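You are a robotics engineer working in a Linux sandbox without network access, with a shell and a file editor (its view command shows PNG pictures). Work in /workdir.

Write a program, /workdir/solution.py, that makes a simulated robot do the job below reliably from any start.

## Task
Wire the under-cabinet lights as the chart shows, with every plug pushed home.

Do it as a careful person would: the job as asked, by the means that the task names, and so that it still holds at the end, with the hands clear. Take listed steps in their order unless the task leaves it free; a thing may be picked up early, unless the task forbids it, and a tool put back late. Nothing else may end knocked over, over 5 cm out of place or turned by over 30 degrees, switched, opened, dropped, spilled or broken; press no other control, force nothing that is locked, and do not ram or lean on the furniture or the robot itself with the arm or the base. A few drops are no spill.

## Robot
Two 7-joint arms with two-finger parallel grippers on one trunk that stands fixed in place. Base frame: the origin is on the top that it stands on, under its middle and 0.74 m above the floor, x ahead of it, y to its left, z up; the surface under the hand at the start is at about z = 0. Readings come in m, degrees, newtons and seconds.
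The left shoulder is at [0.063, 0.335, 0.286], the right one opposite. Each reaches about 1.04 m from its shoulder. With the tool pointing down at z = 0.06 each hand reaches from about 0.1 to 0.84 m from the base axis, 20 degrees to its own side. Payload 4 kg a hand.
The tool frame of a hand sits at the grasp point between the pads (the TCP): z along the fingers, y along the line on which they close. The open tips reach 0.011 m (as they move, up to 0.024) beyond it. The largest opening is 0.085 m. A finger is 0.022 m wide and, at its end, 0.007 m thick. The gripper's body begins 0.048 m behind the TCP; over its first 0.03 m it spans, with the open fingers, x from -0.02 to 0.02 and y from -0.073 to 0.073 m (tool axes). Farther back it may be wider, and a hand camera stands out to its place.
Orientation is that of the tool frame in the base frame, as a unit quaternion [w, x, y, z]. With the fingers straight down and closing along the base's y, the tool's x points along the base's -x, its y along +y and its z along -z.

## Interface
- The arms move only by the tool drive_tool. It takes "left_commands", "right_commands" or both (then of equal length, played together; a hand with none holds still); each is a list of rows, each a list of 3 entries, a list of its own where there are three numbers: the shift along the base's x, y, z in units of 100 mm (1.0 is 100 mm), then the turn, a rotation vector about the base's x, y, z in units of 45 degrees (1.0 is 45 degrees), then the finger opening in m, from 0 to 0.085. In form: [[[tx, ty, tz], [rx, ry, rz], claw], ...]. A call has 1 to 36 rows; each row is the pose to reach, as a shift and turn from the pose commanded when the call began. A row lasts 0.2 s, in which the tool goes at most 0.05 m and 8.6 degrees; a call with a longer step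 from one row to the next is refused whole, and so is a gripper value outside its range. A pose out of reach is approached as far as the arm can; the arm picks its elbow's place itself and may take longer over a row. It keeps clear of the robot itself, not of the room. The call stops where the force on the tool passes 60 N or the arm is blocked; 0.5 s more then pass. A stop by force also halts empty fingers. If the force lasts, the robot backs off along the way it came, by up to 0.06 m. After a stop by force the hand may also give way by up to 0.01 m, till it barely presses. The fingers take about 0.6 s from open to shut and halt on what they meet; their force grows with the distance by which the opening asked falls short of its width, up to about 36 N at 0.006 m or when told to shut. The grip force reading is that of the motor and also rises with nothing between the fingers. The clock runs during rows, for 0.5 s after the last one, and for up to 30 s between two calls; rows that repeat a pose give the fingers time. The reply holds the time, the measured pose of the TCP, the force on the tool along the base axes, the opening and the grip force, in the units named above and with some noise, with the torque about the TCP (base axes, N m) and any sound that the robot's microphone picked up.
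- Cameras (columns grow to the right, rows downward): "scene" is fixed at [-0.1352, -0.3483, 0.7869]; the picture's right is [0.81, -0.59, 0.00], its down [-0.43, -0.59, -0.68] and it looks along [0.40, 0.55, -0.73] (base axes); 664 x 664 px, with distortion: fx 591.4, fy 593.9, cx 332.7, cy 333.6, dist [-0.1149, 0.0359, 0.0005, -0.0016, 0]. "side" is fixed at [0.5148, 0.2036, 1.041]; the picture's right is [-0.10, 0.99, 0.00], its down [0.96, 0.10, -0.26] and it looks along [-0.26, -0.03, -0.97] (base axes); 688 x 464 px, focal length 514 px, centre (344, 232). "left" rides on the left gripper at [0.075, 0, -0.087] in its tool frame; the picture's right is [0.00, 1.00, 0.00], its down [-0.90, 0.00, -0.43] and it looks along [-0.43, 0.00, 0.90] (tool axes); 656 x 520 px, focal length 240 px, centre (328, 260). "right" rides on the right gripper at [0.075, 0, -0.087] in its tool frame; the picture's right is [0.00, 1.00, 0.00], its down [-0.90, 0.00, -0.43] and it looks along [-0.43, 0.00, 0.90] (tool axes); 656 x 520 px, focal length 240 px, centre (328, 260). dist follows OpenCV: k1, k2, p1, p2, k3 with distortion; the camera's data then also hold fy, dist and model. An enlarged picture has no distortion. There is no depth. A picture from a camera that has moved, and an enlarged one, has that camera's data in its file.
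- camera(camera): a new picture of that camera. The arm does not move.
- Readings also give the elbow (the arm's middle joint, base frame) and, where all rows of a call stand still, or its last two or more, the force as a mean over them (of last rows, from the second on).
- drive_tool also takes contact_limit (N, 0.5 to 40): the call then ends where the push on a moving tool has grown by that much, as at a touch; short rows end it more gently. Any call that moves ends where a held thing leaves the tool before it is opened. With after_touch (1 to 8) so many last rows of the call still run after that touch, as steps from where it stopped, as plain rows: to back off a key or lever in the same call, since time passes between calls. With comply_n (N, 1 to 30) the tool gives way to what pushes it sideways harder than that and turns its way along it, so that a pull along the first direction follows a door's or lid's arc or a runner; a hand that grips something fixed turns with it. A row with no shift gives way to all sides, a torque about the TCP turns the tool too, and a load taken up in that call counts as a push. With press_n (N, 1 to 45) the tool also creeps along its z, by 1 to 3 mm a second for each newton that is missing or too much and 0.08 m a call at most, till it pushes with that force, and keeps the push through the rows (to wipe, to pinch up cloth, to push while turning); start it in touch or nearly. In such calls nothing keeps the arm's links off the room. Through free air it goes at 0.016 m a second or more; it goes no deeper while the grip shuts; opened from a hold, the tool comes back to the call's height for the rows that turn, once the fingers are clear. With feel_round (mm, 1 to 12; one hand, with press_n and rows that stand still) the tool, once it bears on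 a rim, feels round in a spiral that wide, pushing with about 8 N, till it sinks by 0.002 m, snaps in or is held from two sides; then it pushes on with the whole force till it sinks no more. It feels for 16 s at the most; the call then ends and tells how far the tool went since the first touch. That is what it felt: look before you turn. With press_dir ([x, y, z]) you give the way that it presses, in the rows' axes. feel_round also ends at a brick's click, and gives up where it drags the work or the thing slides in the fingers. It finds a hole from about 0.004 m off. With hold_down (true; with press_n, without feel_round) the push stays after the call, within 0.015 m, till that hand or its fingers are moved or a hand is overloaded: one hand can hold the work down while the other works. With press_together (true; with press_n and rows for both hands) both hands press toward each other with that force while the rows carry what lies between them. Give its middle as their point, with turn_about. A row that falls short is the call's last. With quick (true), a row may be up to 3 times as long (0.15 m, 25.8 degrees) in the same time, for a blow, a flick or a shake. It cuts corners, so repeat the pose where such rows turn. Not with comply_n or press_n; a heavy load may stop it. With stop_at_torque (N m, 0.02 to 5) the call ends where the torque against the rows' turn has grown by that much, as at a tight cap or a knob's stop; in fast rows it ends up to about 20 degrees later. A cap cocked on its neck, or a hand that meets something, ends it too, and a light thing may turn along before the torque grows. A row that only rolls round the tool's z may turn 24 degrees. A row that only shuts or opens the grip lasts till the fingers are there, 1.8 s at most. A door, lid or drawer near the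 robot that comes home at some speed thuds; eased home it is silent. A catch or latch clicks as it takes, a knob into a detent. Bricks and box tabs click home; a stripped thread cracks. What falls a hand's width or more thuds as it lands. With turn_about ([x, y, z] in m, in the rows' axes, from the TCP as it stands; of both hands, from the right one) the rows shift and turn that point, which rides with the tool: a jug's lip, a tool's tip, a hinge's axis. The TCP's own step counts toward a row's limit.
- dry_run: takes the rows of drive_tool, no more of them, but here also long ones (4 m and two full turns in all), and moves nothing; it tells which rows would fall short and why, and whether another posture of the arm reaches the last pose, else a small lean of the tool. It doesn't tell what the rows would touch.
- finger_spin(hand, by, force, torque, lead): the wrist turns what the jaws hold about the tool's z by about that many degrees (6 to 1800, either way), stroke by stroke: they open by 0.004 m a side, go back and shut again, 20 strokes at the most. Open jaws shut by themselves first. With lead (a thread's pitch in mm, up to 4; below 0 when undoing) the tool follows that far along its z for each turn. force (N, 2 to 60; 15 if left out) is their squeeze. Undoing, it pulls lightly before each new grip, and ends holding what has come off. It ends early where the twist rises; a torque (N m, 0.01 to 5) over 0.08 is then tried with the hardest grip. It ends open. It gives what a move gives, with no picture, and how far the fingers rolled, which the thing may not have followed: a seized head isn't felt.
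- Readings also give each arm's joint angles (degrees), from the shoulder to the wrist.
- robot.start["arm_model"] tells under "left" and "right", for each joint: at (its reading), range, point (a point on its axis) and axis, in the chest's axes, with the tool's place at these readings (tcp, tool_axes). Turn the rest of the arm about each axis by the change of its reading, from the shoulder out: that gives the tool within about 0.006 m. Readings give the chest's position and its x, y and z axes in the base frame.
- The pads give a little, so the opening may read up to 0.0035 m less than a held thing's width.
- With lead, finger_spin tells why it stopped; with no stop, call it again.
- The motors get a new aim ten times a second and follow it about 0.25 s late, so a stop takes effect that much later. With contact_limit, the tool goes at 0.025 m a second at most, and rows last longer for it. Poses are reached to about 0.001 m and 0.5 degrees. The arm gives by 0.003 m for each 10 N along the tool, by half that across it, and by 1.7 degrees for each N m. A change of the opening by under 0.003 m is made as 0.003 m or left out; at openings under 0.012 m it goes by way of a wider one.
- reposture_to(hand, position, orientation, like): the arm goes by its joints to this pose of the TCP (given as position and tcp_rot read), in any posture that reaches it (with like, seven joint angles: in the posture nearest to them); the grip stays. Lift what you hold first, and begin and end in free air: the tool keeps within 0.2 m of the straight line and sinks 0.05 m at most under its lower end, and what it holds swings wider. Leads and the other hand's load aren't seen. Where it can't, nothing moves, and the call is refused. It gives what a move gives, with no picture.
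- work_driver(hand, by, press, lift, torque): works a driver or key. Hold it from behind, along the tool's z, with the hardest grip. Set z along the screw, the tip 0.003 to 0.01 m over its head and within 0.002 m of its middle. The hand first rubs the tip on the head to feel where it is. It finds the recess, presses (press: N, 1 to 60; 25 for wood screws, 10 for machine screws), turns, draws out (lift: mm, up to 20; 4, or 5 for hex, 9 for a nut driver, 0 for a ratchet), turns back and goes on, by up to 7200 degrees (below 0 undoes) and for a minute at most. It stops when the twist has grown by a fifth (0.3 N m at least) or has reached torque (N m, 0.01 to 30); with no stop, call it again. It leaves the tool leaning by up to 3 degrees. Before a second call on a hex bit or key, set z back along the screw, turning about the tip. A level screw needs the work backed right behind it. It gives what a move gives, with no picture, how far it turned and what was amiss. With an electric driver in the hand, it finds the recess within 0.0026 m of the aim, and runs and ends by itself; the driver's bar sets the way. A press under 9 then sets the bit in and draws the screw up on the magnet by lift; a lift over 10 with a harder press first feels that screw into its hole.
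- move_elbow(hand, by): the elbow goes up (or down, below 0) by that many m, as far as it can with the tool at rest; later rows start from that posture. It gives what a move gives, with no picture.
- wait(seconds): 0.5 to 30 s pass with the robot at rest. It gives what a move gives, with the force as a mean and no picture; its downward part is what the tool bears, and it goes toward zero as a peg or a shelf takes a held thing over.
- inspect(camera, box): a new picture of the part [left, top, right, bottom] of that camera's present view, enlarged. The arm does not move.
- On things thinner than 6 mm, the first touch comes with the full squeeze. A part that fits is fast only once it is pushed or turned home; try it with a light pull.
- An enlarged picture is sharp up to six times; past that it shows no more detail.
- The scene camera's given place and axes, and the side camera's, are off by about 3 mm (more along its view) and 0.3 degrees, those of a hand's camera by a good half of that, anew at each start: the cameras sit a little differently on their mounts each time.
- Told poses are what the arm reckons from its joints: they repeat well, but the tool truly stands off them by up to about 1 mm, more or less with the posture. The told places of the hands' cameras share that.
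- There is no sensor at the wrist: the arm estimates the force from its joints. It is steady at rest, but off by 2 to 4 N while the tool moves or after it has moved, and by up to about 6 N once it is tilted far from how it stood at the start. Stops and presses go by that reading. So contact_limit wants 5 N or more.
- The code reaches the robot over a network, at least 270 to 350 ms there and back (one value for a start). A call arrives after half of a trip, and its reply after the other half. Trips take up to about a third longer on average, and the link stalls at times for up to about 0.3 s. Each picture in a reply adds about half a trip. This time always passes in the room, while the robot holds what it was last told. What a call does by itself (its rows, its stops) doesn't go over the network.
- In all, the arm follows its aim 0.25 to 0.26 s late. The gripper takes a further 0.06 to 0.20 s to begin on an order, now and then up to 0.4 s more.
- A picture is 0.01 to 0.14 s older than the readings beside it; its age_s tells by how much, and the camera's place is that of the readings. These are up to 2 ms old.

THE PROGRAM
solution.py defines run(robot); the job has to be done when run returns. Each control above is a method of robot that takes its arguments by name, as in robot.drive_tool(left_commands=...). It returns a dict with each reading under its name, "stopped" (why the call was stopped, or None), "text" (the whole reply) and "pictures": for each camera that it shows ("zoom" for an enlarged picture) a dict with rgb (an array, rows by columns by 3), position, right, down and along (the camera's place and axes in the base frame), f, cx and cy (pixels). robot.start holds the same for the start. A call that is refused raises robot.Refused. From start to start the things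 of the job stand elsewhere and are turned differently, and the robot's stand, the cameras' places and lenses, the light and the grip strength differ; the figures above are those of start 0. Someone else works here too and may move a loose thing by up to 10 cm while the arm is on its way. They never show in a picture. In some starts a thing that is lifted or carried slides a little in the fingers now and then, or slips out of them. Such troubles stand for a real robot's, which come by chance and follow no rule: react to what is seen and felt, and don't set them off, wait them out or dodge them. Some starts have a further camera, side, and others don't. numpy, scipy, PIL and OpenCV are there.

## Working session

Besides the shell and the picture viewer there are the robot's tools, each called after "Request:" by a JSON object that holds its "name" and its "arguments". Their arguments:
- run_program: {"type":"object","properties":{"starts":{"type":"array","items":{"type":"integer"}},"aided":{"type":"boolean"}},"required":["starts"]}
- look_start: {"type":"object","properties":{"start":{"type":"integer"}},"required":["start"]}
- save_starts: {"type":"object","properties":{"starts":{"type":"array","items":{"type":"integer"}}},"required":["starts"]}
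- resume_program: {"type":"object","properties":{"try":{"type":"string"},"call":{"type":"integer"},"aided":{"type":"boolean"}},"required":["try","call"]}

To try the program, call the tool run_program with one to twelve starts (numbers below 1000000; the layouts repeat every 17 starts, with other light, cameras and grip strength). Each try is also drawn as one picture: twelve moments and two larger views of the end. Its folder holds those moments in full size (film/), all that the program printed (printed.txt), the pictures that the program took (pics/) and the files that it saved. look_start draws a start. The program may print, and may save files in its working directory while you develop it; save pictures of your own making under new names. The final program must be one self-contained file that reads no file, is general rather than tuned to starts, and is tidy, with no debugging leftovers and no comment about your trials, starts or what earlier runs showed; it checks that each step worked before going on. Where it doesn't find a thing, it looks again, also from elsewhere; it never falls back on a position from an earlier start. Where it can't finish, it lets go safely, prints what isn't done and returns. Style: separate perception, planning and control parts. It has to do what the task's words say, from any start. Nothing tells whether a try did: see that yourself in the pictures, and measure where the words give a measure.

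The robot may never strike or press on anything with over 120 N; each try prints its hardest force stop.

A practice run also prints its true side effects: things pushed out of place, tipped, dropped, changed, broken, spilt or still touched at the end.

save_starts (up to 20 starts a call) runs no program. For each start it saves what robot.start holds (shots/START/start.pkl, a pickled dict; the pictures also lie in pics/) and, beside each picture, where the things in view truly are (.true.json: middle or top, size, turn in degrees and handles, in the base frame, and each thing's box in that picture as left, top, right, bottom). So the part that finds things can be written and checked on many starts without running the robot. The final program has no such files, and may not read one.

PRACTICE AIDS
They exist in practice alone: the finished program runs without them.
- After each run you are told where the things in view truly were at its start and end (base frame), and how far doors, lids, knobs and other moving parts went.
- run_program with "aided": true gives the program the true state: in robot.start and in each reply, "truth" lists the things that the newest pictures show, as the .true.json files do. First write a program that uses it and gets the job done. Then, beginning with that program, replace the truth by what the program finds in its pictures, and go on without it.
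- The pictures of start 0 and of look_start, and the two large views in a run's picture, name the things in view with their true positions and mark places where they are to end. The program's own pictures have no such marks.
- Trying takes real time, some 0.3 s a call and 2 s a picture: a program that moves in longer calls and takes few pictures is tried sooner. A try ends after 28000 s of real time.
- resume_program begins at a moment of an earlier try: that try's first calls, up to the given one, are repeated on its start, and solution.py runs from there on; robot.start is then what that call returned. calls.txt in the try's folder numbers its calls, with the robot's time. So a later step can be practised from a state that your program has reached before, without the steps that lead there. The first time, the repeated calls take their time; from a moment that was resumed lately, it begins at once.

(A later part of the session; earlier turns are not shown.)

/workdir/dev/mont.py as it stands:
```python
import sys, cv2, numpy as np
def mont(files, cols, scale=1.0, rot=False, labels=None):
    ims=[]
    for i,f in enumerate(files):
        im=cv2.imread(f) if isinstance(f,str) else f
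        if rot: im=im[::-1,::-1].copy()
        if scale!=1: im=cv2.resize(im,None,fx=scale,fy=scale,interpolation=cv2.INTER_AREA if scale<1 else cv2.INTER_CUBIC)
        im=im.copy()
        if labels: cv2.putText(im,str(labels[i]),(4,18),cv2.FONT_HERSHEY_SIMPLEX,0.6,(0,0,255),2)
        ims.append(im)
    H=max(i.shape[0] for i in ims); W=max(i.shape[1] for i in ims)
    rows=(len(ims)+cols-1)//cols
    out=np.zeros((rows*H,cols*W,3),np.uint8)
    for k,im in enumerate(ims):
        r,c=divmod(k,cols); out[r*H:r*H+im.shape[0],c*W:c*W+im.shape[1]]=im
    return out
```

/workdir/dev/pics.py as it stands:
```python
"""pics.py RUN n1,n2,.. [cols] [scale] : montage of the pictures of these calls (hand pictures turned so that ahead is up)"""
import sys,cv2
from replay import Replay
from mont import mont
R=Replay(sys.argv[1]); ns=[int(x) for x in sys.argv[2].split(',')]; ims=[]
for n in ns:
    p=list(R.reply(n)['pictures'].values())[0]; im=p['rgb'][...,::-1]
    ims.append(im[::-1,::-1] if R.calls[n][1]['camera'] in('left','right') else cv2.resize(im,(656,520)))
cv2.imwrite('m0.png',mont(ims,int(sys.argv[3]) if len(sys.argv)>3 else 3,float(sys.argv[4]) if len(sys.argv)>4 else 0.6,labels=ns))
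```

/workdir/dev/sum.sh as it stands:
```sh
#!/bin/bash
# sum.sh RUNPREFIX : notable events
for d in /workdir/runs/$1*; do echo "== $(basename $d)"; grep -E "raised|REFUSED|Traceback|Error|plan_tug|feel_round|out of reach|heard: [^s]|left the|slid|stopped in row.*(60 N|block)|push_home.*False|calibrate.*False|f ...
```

```bash
cd /workdir; dev/sum.sh 018 170; grep -h seated_gap runs/018_start3012/log.txt runs/018_start3020/log.txt | cut -c20-100 | paste - -
```

```text
== 018_start3009
rest_pose [0.0s] NOTE rest
recover [0.0s] NOTE False [39.0, 22.8, -2.3, 98.8, 1.2, 58.5, 168.4]
rest_pose [0.0s] NOTE rest
recover [0.0s] NOTE False [29.1, 35.8, 85.2, 112.2, -38.2, 69.4, -109.4]
rest_pose [0.0s] NOTE rest
recover [0.0s] NOTE False [28.7, 34.7, 83.8, 112.3, -37.2, 68.2, -110.7]
is_touched [0.0s] NOTE w[0.352 0.113]h10
plan_tug [0.4s] w[0.352 0.113]h10 left at [0.2571 0.1327 0.0018] h187 pitch 20 open 0.016 shift [-0.075  -0.1299  0.    ] cost 3.3
is_touched [0.0s] NOTE w[0.306 0.008]h-4
plan_tug [0.3s] w[0.313 0.013]h27 left at [ 0.2767 -0.0047  0.0018] h6 pitch 0 open 0.016 shift [-0.07  0.    0.  ] cost 1.0
snaps: 24 14 14 24 14 14 24 24 14 14  min certainty: 6 6 7 
== 018_start3010
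is_touched [0.0s] NOTE w[ 0.368 -0.05 ]h-18
plan_tug [0.4s] w[ 0.29  -0.119]h7 right at [ 0.2492 -0.1236  0.0018] h170 pitch 20 open 0.016 shift [-0.07  0.    0.  ] cost 1.5
snaps: 24 14 24 24 14 24 14 24 24 24  min certainty: 25 25 25 
== 018_start3012
snaps: 24 24 24 24 14 24 24 24 24 14  min certainty: 25 25 36 
== 018_start3013
rest_pose [0.0s] NOTE rest
recover [0.0s] NOTE False [-50.9, 20.2, -0.4, 102.8, 0.0, 56.9, 110.2]
is_touched [0.0s] NOTE b[0.302 0.15 ]h0
is_touched [0.0s] NOTE w[ 0.302 -0.03 ]h-16
is_touched [0.0s] NOTE w[ 0.302 -0.03 ]h-15
plan_tug [0.4s] w[ 0.302 -0.03 ]h-15 right at [ 0.2188 -0.0389  0.0018] h191 pitch 20 open 0.016 shift [-0.0849 -0.0849  0.    ] cost 2.8
is_touched [0.0s] NOTE w[ 0.312 -0.386]h-62
plan_tug [0.4s] w[ 0.312 -0.386]h-62 right at [ 0.2996 -0.3271  0.0018] h-107 pitch 20 open 0.016 shift [-0.025   0.0433  0.    ] cost 2.9
snaps: 24 24 14 24 24 14 24 24 24 24  min certainty: 6 6 23 
== 018_start3017
snaps: 24 24 14 14 14 14 24 14 24 24  min certainty: 17 17 17 
== 018_start3018
is_touched [0.0s] NOTE b[0.378 0.023]h63
is_touched [0.0s] NOTE w[0.579 0.037]h102
is_touched [0.0s] NOTE w[0.578 0.038]h100
plan_tug [0.4s] w[0.578 0.038]h100 left at [ 0.6392 -0.0502  0.0018] h108 pitch 0 open 0.016 shift [-0.2078 -0.12    0.    ] cost 4.1
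is_touched [0.0s] NOTE w[ 0.436 -0.059]h69
plan_tug [0.4s] w[ 0.436 -0.059]h69 left at [ 0.4361 -0.1421  0.0018] h89 pitch 0 open 0.022 shift [0.1449 0.0388 0.    ] cost 8.5
is_touched [0.0s] NOTE w[ 0.533 -0.04 ]h98
plan_tug [0.4s] w[ 0.533 -0.04 ]h98 left at [ 0.5701 -0.1154  0.0018] h110 pitch 0 open 0.016 shift [-0.1449 -0.0388  0.    ] cost 4.2
is_touched [0.0s] NOTE w[ 0.427 -0.062]h81
plan_tug [0.4s] w[ 0.427 -0.062]h81 left at [ 0.4288 -0.1834  0.0018] h37 pitch 0 open 0.016 shift [0.2078 0.12   0.    ] cost 4.8
plan_tug [0.4s] w[ 0.53  -0.079]h-178 left at [ 0.5715 -0.0751  0.0018] h-146 pitch 0 open 0.016 shift [-0.1645 -0.095   0.    ] cost 7.0
plan_relay [0.1s] NOTE w[ 0.368 -0.18 ]h-173 left flip 0 pitch 0 to [ 0.4933 -0.1079  0.    ] h60
plan_tug [0.3s] w[ 0.542 -0.067]h87 left at [ 0.5407 -0.1085  0.0018] h76 pitch 0 open 0.016 shift [0.   0.09 0.  ] cost 1.0
plan_tug [0.3s] w[ 0.645 -0.042]h84 left at [ 0.6416 -0.0829  0.0018] h106 pitch -20 open 0.016 shift [ 0.0181 -0.0676  0.    ] cost 1.7
fit_held_plug [0.2s] match 0.94 0.83 moved [-2.6558  0.4074  3.3282] [ 0.2  0.1 -9.3] err [-1.7872  0.2141  4.0556] dh 0.2 NOTE slid
plug_in raised Setback('the plug has slid too deep into the fingers')
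is_empty [0.0s] NOTE CONTROLLER 1 True
plan_tug [0.4s] w[ 0.648 -0.039]h88 left at [ 0.6469 -0.0798  0.0018] h111 pitch -20 open 0.016 shift [ 0.0181 -0.0676  0.    ] cost 1.7
plan_relay [0.1s] NOTE none
plan_relay [0.1s] NOTE none
plan_tug [0.3s] w[0.92  0.006]h98 right at [ 0.914  -0.0552  0.0018] h217 pitch -35 open 0.022 shift [-0.2078 -0.12    0.    ] cost 17.3
plan_tug [0.4s] w[0.977 0.014]h96 right at [ 0.9349 -0.1535  0.0018] h174 pitch -35 open 0.016 shift [-0.2898  0.0776  0.    ] cost 64.5
fit_held_plug [0.2s] match 0.72 0.50 moved [2.0607 0.9424 0.5242] [-0.2 -0.1  1.4] err [ 3.6422  1.1604 -0.2882] dh 1.7 NOTE slid
snaps: 24 24 14 14 14 14 24 24 24 24  min certainty: 2 20 24 
== 018_start3019
plan_tug [0.3s] w[ 0.637 -0.061]h95 right at [ 0.6408 -0.1019  0.0018] h87 pitch 0 open 0.016 shift [-0.   -0.07  0.  ] cost 0.9
plan_relay [0.0s] NOTE w[ 0.901 -0.114]h-1 right flip 180 pitch -30 to [ 0.6738 -0.1383  0.    ] h90
is_touched [0.0s] NOTE w[ 0.717 -0.093]h29
plan_tug [0.3s] w[ 0.717 -0.093]h29 right at [ 0.681  -0.1146  0.0018] h236 pitch 0 open 0.016 shift [-0.035  -0.0606  0.    ] cost 1.8
snaps: 14 24 24 24 24 24 24 24 24 24  min certainty: 25 25 25 
== 018_start3020
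is_touched [0.0s] NOTE w[0.608 0.017]h85
is_touched [0.0s] NOTE w[0.608 0.017]h84
plan_tug [0.3s] w[0.608 0.017]h84 left at [ 0.5944 -0.0308  0.0018] h56 pitch 0 open 0.022 shift [-0.075  -0.1299  0.    ] cost 5.3
plan_tug [0.3s] w[0.594 0.016]h97 left at [ 0.5767 -0.0538  0.0018] h33 pitch 0 open 0.022 shift [-0.075  -0.1299  0.    ] cost 7.6
is_touched [0.0s] NOTE w[0.605 0.009]h87
plan_tug [0.3s] w[0.605 0.009]h87 left at [ 0.5577 -0.0857  0.0018] h80 pitch 0 open 0.016 shift [-0.   -0.09  0.  ] cost 12.1
fit_held_plug [0.2s] match 0.93 0.93 moved [ 2.6827 -0.3297  1.3825] [-0.2  0.3 -0.9] err [ 0.4684 -0.4111  1.0691] dh -0.1 NOTE slid
plan_relay [0.1s] NOTE none
plan_relay [0.1s] NOTE none
plan_tug [0.4s] w[ 0.886 -0.116]h99 right at [ 0.8797 -0.1781  0.0018] h235 pitch -35 open 0.016 shift [-0.2898  0.0776  0.    ] cost 5.8
plan_tug [0.4s] w[ 0.942 -0.108]h97 right at [ 0.9588 -0.1585  0.0018] h160 pitch -48 open 0.022 shift [-0.2318  0.0621  0.    ] cost 23.3
snaps: 14 14 24 24 14 24 24 24 24 14  min certainty: 25 26 26 
hite [ 0.4316 -0.3145  0.032 ] -0.6 match 0.93	hite [ 0.4316 -0.1995  0.032 ] -0.6 match 0.96
hite [ 0.4316 -0.0965  0.032 ] -0.6 match 1.00	hite [ 0.4316 -0.0585  0.032 ] -0.4 match 0.96
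hite [ 0.4316 -0.0205  0.032 ] -0.2 match 0.97	lack [0.4316 0.0175 0.032 ] -0.2 match 0.97
hite [0.4316 0.1055 0.032 ] -0.4 match 0.95	lack [0.4316 0.202  0.032 ] -0.1 match 0.98
lack [0.4316 0.24   0.032 ] -0.3 match 0.98	lack [0.4316 0.321  0.032 ] 0.8 match 1.00
hite [0.9155 0.0823 0.032 ] -0.2 match 0.92	hite [0.8005 0.0823 0.032 ] -0.2 match 0.96
hite [0.6975 0.0823 0.032 ] -0.4 match 0.98	hite [0.6595 0.0823 0.032 ] -0.4 match 0.97
hite [0.6215 0.0823 0.032 ] -0.5 match 0.96	lack [0.5835 0.0824 0.032 ] -0.1 match 0.96
hite [0.4955 0.0824 0.032 ] -0.1 match 0.99	lack [0.399  0.0824 0.032 ] -0.2 match 0.98
lack [0.361  0.0824 0.032 ] -0.0 match 0.98	lack [0.28   0.0824 0.032 ] -0.1 match 0.98
```

View /workdir/runs/018_start3020/film.png

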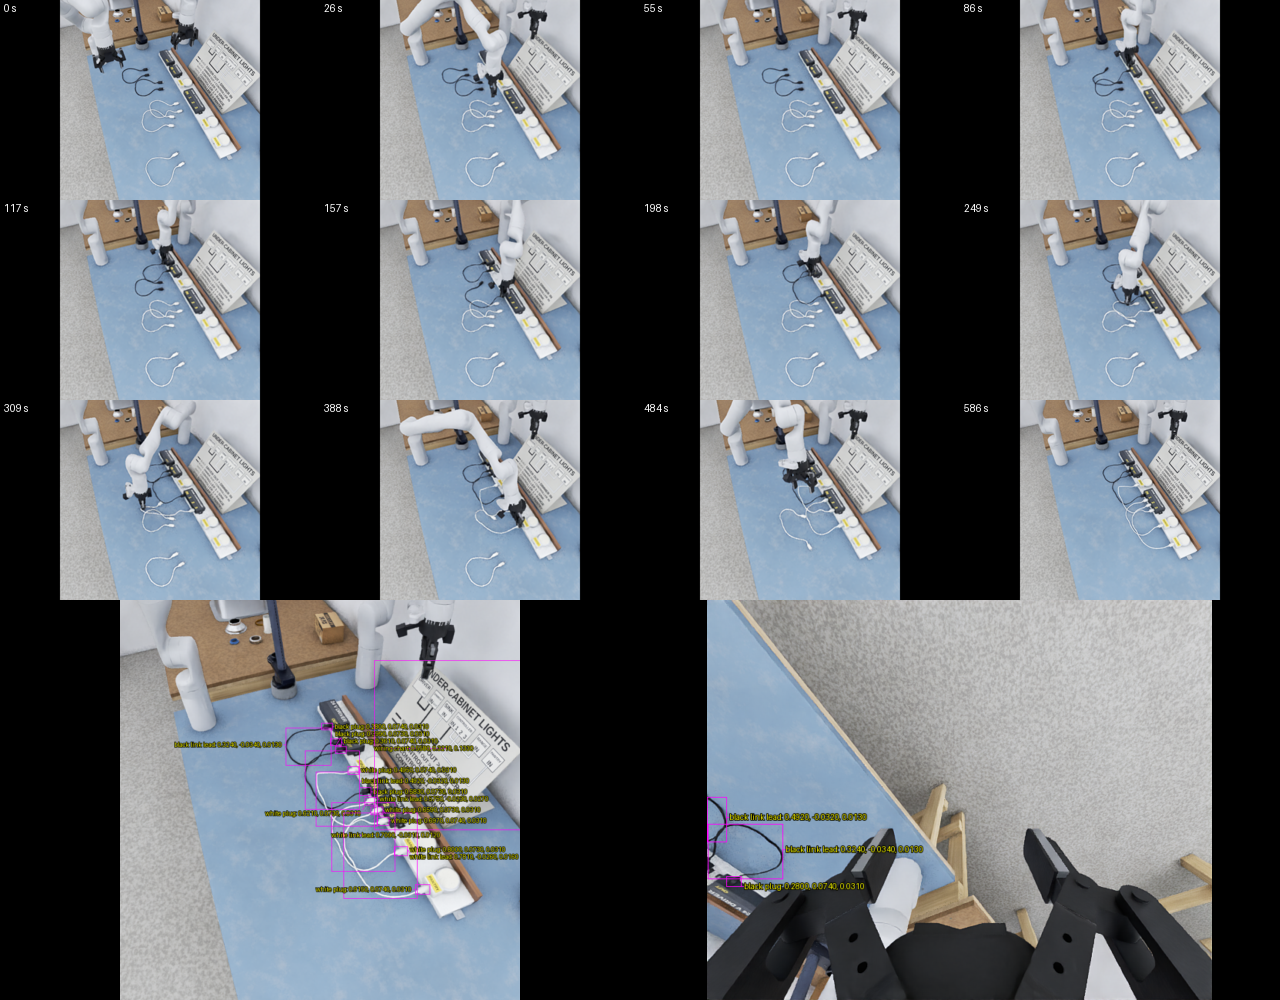

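```bash
cd /workdir/dev; ls ../runs/018_start3020/film | tail -3; n=$(grep -B1 "seated_gap.*0.4955" ../runs/018_start3020/log.txt | head -1 | awk '{print substr($1,2)}'); s=$(grep -B1 "^survey" ../runs/018_start3020/log.txt | grep pic | tail -1 | awk '{print substr($1,2)}'); m=$(grep -B2 "seated_gap.*0.321 " ../runs/018_start3012/log.txt | grep pic | awk '{print substr($1,2)}'); python3 pics.py 018_start3012 $m 1 0.8; cp m0.png m1.png; python3 pics.py 018_start3020 $n,$s 2 0.8; python3 -c "
import cv2,glob,numpy as np
a=np.hstack([cv2.imread('m0.png'),cv2.imread('m1.png')]); f=cv2.imread(sorted(glob.glob('../runs/018_start3020/film/*'))[11]); print(f.shape); h,w=f.shape[:2]; f=cv2.resize(f[int(h*.28):int(h*.8),int(w*.35):int(w*.9)],None,fx=2,fy=2,interpolation=cv2.INTER_CUBIC); c=np.zeros((f.shape[0],a.shape[1],3),np.uint8); c[:,:f.shape[1]]=f; cv2.imwrite('m0.png',np.vstack([a,c]))"
```

```text
09_388s.png
10_484s.png
11_586s.png
(400, 640, 3)
```

View /workdir/dev/m0.png

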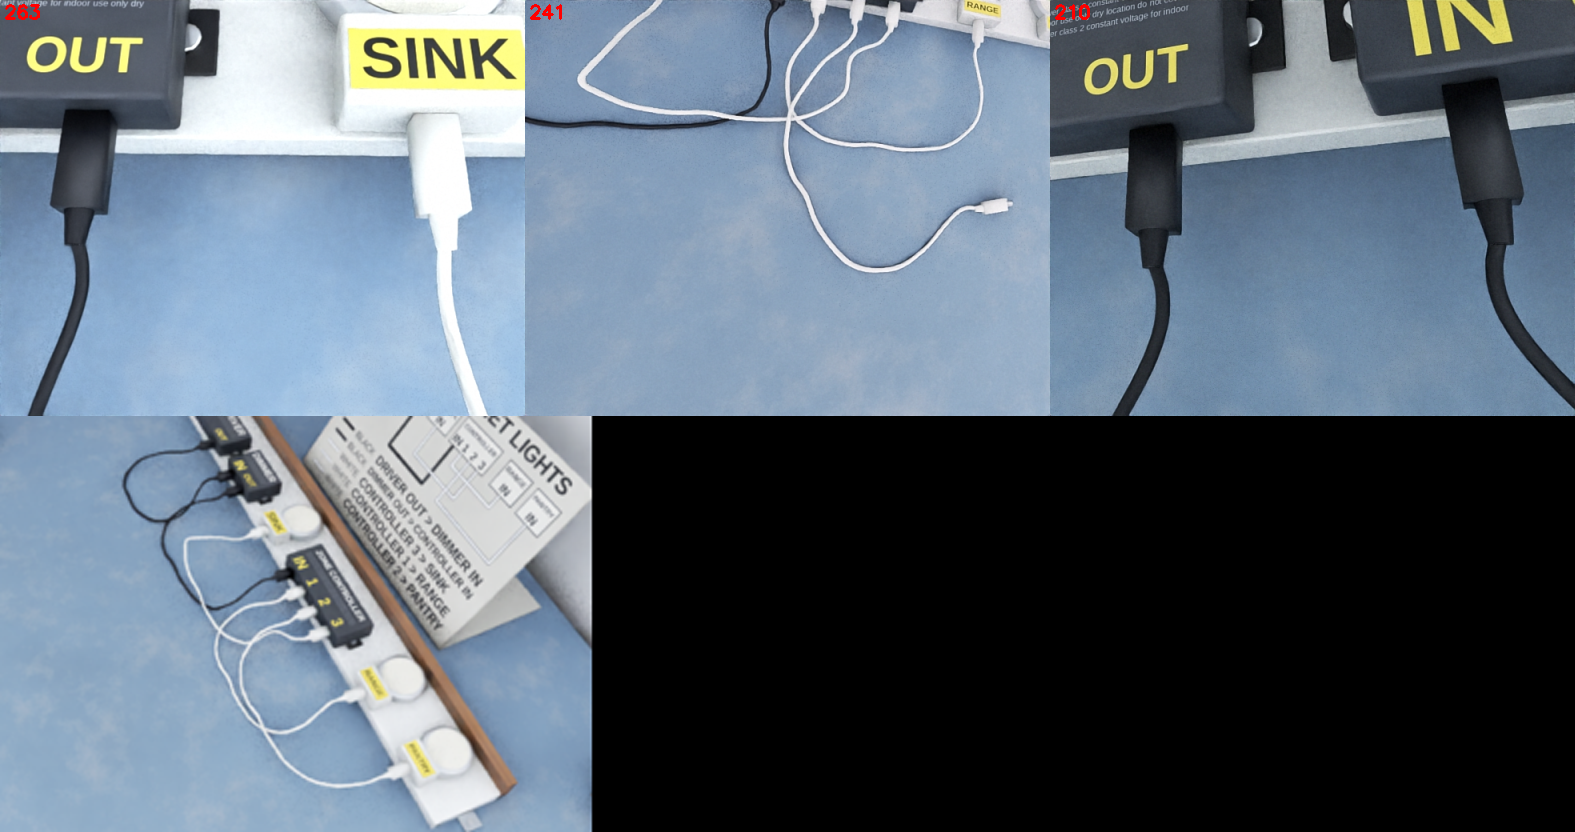

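```bash
cd /workdir; ls; wc -l src/*; cat dev/build.sh; ls runs 2>/dev/null | tail
```

```text
dev
pics
runs
shots
solution.py
src
start0
   43 src/00_head.py
  160 src/10_geometry.py
  149 src/20_board.py
  173 src/30_plug.py
  333 src/40_leads.py
   94 src/50_chart.py
  540 src/60_plan.py
  201 src/70_hand.py
  335 src/80_job.py
 2028 total
#!/bin/bash
# build.sh            -> final program
# build.sh a.py b.py  -> program + dev files appended
cd /workdir
cat src/*.py > solution.py
for f in "$@"; do cat dev/$f >> solution.py; done
python3 -c "import ast;ast.parse(open('/workdir/solution.py').read())" && wc -l solution.py
016_start3019
017_start1710
018_start3009
018_start3010
018_start3012
018_start3013
018_start3017
018_start3018
018_start3019
018_start3020
```

```bash
cd /workdir; cat src/00_head.py src/10_geometry.py src/20_board.py
```

```text
"""Wire the under-cabinet lights as the chart shows, with every plug pushed home.

The file has four parts: geometry, perception, planning and control.
Lengths are in metres and angles in degrees unless a name says otherwise.
"""
import contextlib
import itertools
import re
from dataclasses import dataclass, field, replace

import cv2
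import numpy as np
from scipy import ndimage
from scipy.spatial.transform import Rotation

# The board, in its own axes: x into the sockets, y to the left, z up from the
# table, with the origin under the controller's IN socket.
SOCKETS = {
    "DRIVER OUT": 0.3035, "DIMMER IN": 0.2225, "DIMMER OUT": 0.1845, "SINK": 0.088,
    "CONTROLLER IN": 0.0, "CONTROLLER 1": -0.038, "CONTROLLER 2": -0.076,
    "CONTROLLER 3": -0.114, "RANGE": -0.217, "PANTRY": -0.332,
}
SOCKET_HEIGHT = 0.032
SOCKET_RADIUS = 0.0033
LABEL_DEPTH, LABEL_HEIGHT = 0.013, 0.046
BOARD_FRONT, BOARD_BACK, BOARD_LEFT, BOARD_RIGHT = -0.011, 0.10, 0.43, -0.41
BOARD_TOP = 0.018
CHART_FOOT, CHART_SLOPE = 0.15, (0.175, 0.0, 0.265)  # the chart leans back, behind the board

# A plug, in its own axes: x along the pin, with the origin where the pin leaves the body.
PIN_LENGTH, PIN_RADIUS = 0.010, 0.00275
BODY_LENGTH, BODY_HALF = 0.026, 0.006
SLEEVE_LENGTH, SLEEVE_RADII = 0.009, (0.0036, 0.0024)
PLUG_TAIL = BODY_LENGTH + SLEEVE_LENGTH
CORD_RADIUS, CORD_LENGTH = 0.0018, 0.406

# The gripper, in tool axes.
FINGER_REACH, FINGER_HALF_WIDTH, FINGER_THICKNESS = 0.024, 0.011, 0.007
FULLY_OPEN, PLUG_OPENING = 0.085, 0.019
LOW_TIPS, HIGH_TIPS = 0.002, 0.0048  # over the table; the high ones pass over a cord
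FINGERS_IN_VIEW = 0.14  # slope in a hand camera's picture below which the open fingers begin


# =============================================================================
# Geometry
# =============================================================================

UP = np.array([0.0, 0.0, 1.0])
FINGERS_DOWN = np.diag([-1.0, 1.0, -1.0])


def wrap(angle):
    return (angle + 180.0) % 360.0 - 180.0


def unit(vector):
    return vector / np.maximum(np.linalg.norm(vector, axis=-1, keepdims=True), 1e-12)


def heading_of(vector):
    return np.degrees(np.arctan2(vector[1], vector[0]))


def beyond(excess, scale):
    """A cost that is zero up to an excess of zero, and one at `scale`."""
    return (np.maximum(excess, 0) / scale) ** 2


def turn(heading=0.0, roll=0.0, pitch=0.0):
    """Axes that head so, are rolled about that heading, and then raise their x by pitch."""
    return Rotation.from_euler("ZXY", [heading, roll, -pitch], degrees=True).as_matrix()


def turn_angles(axes):
    heading, roll, dip = Rotation.from_matrix(axes).as_euler("ZXY", degrees=True)
    return np.array([heading, roll, -dip])


@dataclass(frozen=True)
class Frame:
    """A place and three axes (the columns of `axes`)."""
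    origin: np.ndarray
    axes: np.ndarray

    def __matmul__(self, other):
        return Frame(self.point(other.origin), self.axes @ other.axes)

    def inverse(self):
        return Frame(-self.origin @ self.axes, self.axes.T)

    def point(self, local):
        return self.origin + np.asarray(local, float) @ self.axes.T

    def local(self, point):
        return (np.asarray(point, float) - self.origin) @ self.axes

    def shifted(self, shift):
        return Frame(self.origin + shift, self.axes)

    def at_height(self, height):
        return Frame(np.array([self.origin[0], self.origin[1], height]), self.axes)

    def nudged(self, step):
        """This frame moved by step[:3] and turned by step[3:] (radians), in its own axes."""
        return self @ Frame(np.asarray(step[:3], float), Rotation.from_rotvec(step[3:]).as_matrix())

    @property
    def heading(self):
        return heading_of(self.axes[:, 0])


def frame(origin, heading=0.0, roll=0.0, pitch=0.0):
    return Frame(np.array(origin, float), turn(heading, roll, pitch))


def tool_frame(origin, heading=0.0, roll=0.0, pitch=0.0):
    """A tool pose: fingers down, the camera behind, leaning forward by pitch."""
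    return Frame(np.array(origin, float), turn(heading, roll, pitch) @ FINGERS_DOWN)


def tool_angles(pose):
    return turn_angles(pose.axes @ FINGERS_DOWN)


def angle_between(first, second):
    return np.degrees(Rotation.from_matrix(first.axes.T @ second.axes).magnitude())


def interpolate(start, end, step, spin=0.0, turn_step=8.0):
    """Tool poses from start (left out) to end; spin adds whole turns about the vertical."""
    angles = tool_angles(start)
    change = wrap(tool_angles(end) - angles) + [spin, 0.0, 0.0]
    shift = end.origin - start.origin
    count = int(max(1, np.ceil(np.linalg.norm(shift) / step), np.ceil(np.abs(change).sum() / turn_step)))
    return [tool_frame(start.origin + shift * share, *(angles + change * share))
            for share in np.arange(1, count + 1) / count]


def approach(start, end, step=0.02):
    """Tool poses that lead straight to the end and rest there."""
    return [*interpolate(start, end, step), end]


@dataclass(frozen=True)
class View:
    """A picture with its camera (axes: right, down, along). Pixel centres are whole numbers."""
    rgb: np.ndarray
    camera: Frame
    focal: np.ndarray
    centre: np.ndarray
    distortion: tuple = ()

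    @staticmethod
    def of(picture):
        axes = np.column_stack([picture["right"], picture["down"], picture["along"]])
        camera = Frame(np.array(picture["position"], float), Rotation.from_matrix(axes).as_matrix())
        return View(np.asarray(picture["rgb"]), camera,
                    np.array([picture["f"], picture.get("fy", picture["f"])], float),
                    np.array([picture["cx"], picture["cy"]], float) - 0.5,
                    tuple(picture.get("dist", ())))

    @property
    def size(self):
        return np.array(self.rgb.shape[1::-1])

    def project(self, points):
        local = self.camera.local(points)
        flat = local[..., :2] / np.maximum(local[..., 2:], 1e-4)
        if any(self.distortion):
            k1, k2, p1, p2, k3 = self.distortion[:5]
            x, y = np.clip(flat[..., 0], -1.2, 1.2), np.clip(flat[..., 1], -1.2, 1.2)
            r2 = x * x + y * y
            gain = 1 + r2 * (k1 + r2 * (k2 + r2 * k3))
            flat = np.stack([x * gain + 2 * p1 * x * y + p2 * (r2 + 2 * x * x),
                             y * gain + p1 * (r2 + 2 * y * y) + 2 * p2 * x * y], axis=-1)
        return flat * self.focal + self.centre

    def shows(self, pixels, margin=0.0):
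        return np.all((pixels >= margin) & (pixels <= self.size - 1 - margin), axis=-1)

    def sample(self, points):
        """The colours at a grid of points in space, and which of them lie in the picture."""
        pixels = np.clip(self.project(points), -9999, 9999).astype(np.float32)
        colours = cv2.remap(self.rgb, pixels[..., 0], pixels[..., 1], cv2.INTER_LINEAR)
        return colours.astype(np.float32), self.shows(pixels, 1.0)


def plane_grid(origin, across, down, columns, rows):
    """Points origin + column * across + row * down, as an array of rows by columns by 3."""
    column, row = np.meshgrid(np.arange(columns), np.arange(rows))
    return origin + column[..., None] * across + row[..., None] * down


def robust_fit(misses_of, values, soft, rounds=6):
    """Makes both the misses and the values small; misses far beyond `soft` hardly count."""
    for _ in range(rounds):
        misses = misses_of(values)
        slopes = np.column_stack([(misses_of(values + step) - misses) / 1e-4 for step in 1e-4 * np.eye(len(values))])
        weighted = slopes.T / (1 + (misses / soft) ** 2)
        values = values - np.linalg.solve(weighted @ slopes + np.eye(len(values)), weighted @ misses + values)
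    return values


# =============================================================================
# Perception: the board and its sockets
# =============================================================================

def socket_place(name):
    return np.array([0.0, SOCKETS[name], SOCKET_HEIGHT])


def board_evidence(views, corner, cell, shape):
    """Maps, seen from above, of yellow print, dark housings and the brown rail."""
    grid = plane_grid(np.array([*corner, LABEL_HEIGHT]), np.array([cell / 2, 0, 0]),
                      np.array([0, cell / 2, 0]), 2 * shape[1], 2 * shape[0])
    total, count = np.zeros((*shape, 3), np.float32), np.zeros((*shape, 1), np.float32)
    for view in views:
        colours, seen = view.sample(grid)
        red, green, blue = np.moveaxis(colours, -1, 0)
        low, high = np.minimum(red, green), np.maximum(red, green)
        yellow = (low - blue) / (low + 20) - 1.5 * np.maximum((high - low) / (high + 20) - 0.08, 0)
        yellow = np.clip((yellow - 0.12) / 0.2, 0, 1) * (low > 90)
        dark = colours.max(axis=-1) < 115
        brown = (red > 1.15 * green) & (green > blue)
        layers = np.dstack([yellow, dark, brown]).astype(np.float32) * seen[..., None]
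        layers = cv2.resize(cv2.GaussianBlur(layers, (0, 0), 0.01 / cell), shape[::-1], interpolation=cv2.INTER_AREA)
        wide = cv2.GaussianBlur(layers, (0, 0), 0.025 / cell)
        total += np.minimum(np.maximum(layers - 0.7 * wide, 0) / np.float32([0.2, 0.4, 0.4]), 1)
        count += seen[::2, ::2, None]
    return total / np.sqrt(np.maximum(count, 1))


def find_board(views):
    """The board's pose to about a centimetre, from its labels, housings and rail, or None."""
    corner, cell, shape = np.array([-0.2, -1.1]), 0.004, (550, 400)
    evidence = board_evidence(views, corner, cell, shape)
    marks = [(0, LABEL_DEPTH, y, 1.0) for y in SOCKETS.values()]
    marks += [(1, 0.03, y, 0.4) for y in (0.39, 0.34, 0.205, -0.02, -0.095)]
    marks += [(2, BOARD_BACK, y, 0.4) for y in np.linspace(-0.35, 0.38, 6)]
    layer, depth, side, weight = np.array(marks).T
    layer, places = layer.astype(int), np.column_stack([depth, side])
    pad = 130
    padded = np.pad(np.moveaxis(evidence, -1, 0), ((0, 0), (pad, pad), (pad, pad)))
    best = (0.0, None)
    for heading in np.arange(-180, 180, 1.5):
        steps = np.round(places @ turn(heading)[:2, :2].T / cell).astype(int) + pad
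        score = sum(w * padded[k, row:row + shape[0], column:column + shape[1]]
                    for k, w, (column, row) in zip(layer, weight.astype(np.float32), steps))
        row, column = np.unravel_index(score.argmax(), shape)
        if score[row, column] > best[0]:
            best = (score[row, column], np.array([*(corner + cell * np.array([column, row])), heading]))
    if best[1] is None:
        return None

    def labels_at(pose):
        cells = (pose[:2] + places[layer == 0] @ turn(pose[2])[:2, :2].T - corner) / cell - 0.25
        return ndimage.map_coordinates(evidence[..., 0], cells.T[::-1], order=1)

    offsets = itertools.product(np.linspace(-0.006, 0.006, 7), np.linspace(-0.006, 0.006, 7), np.linspace(-2, 2, 9))
    pose = max((best[1] + offset for offset in offsets), key=lambda pose: labels_at(pose).sum())
    if np.sum(labels_at(pose) > 0.25) < 7:
        return None
    return frame([pose[0], pose[1], 0.0], pose[2])


def find_socket(view, board, name, search):
    """Where an empty socket (a dark disc in a bright ring) shows in the picture, or None."""
    cell, margin = 1e-4, 42
    half = int(search / cell) + margin
    across, down = -board.axes[:, 1] * cell, -UP * cell
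    corner = board.point(socket_place(name)) - half * (across + down)
    colours, seen = view.sample(plane_grid(corner, across, down, 2 * half + 1, 2 * half + 1))
    grey = cv2.GaussianBlur(colours.mean(axis=-1), (0, 0), 1.0)
    radius = np.hypot(*np.mgrid[-margin:margin + 1, -margin:margin + 1]) * cell
    hole = radius < SOCKET_RADIUS - 0.0005
    ring = (radius > SOCKET_RADIUS + 0.0001) & (radius < SOCKET_RADIUS + 0.0006)
    pattern = (ring / ring.sum() - hole / hole.sum()).astype(np.float32)
    score = cv2.matchTemplate(np.log(grey + 15), pattern, cv2.TM_CCORR)
    score[~ndimage.minimum_filter(seen, 2 * margin + 1)[margin:-margin, margin:-margin]] = 0
    if score.max() < 0.25:
        return None
    centre = np.array(np.unravel_index(score.argmax(), score.shape)[::-1], float) + margin
    angles = np.linspace(0, 2 * np.pi, 48, endpoint=False)
    spokes = np.column_stack([np.cos(angles), np.sin(angles)])
    steps = SOCKET_RADIUS / cell + np.arange(-9, 9, 0.25)
    terms = np.column_stack([spokes, np.ones(len(angles))])
    for _ in range(3):
        cells = centre + spokes[:, None] * steps[:, None]
        rise = np.gradient(ndimage.map_coordinates(grey, [cells[..., 1], cells[..., 0]], order=1), axis=1)
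        weights = np.maximum(rise - 0.5 * rise.max(axis=1, keepdims=True), 0) + 1e-9
        rim = weights @ steps / weights.sum(axis=1)
        good = np.ones(len(rim), bool)
        for limit in (3.0, 2.0, 1.5):
            circle = np.linalg.lstsq(terms[good], rim[good], rcond=None)[0]
            good = np.abs(rim - terms @ circle) < limit
            if good.sum() < 8:
                return None
        centre += circle[:2]
    if good.mean() < 0.7 or abs(circle[2] * cell - SOCKET_RADIUS) > 0.0005:
        return None
    return view.project(corner + centre[0] * across + centre[1] * down)


class Calibration:
    """How a hand's camera truly sits on its mount, and where that arm finds the board.

    Both are fitted to all the sockets that the camera has seen so far.
    """
    SPREAD = np.array([0.002] * 3 + [0.003] * 3 + [0.01, 0.01, 1.0])

    def __init__(self, board):
        self.rough_board = board
        self.values = np.zeros(9)
        self.sightings = []

    @property
    def board(self):
        return self._board(self.values)

    def _board(self, values):
        return self.rough_board @ frame([values[6], values[7], 0.0], values[8])

    def corrected(self, view):
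        return replace(view, camera=view.camera.nudged(self.values[:6]))

    def add(self, told_view, name, pixel):
        ray = (pixel - told_view.centre) / told_view.focal
        self.sightings.append((told_view.camera, socket_place(name), ray))

    def _misses(self, values):
        board, misses = self._board(values), []
        for camera, place, ray in self.sightings:
            local = camera.nudged(values[:6]).local(board.point(place))
            misses.append(local[:2] - ray * local[2])
        return np.array(misses)

    def solve(self):
        """Fits anew, and tells how many sightings agree with the fit."""
        if not self.sightings:
            return 0
        for soft in (30.0, 3.0):
            self.values = self.SPREAD * robust_fit(lambda scaled: self._misses(scaled * self.SPREAD).ravel() / 0.0002,
                                                   self.values / self.SPREAD, soft, rounds=3)
        return int(np.sum(np.linalg.norm(self._misses(self.values), axis=1) < 0.001))


def nearest_on_ray(view, pixel, point):
    """The point of a pixel's ray that lies nearest to the given point."""
    ray = unit(view.camera.axes @ np.append((pixel - view.centre) / view.focal, 1.0))
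    return view.camera.origin + ray * np.dot(point - view.camera.origin, ray)
```

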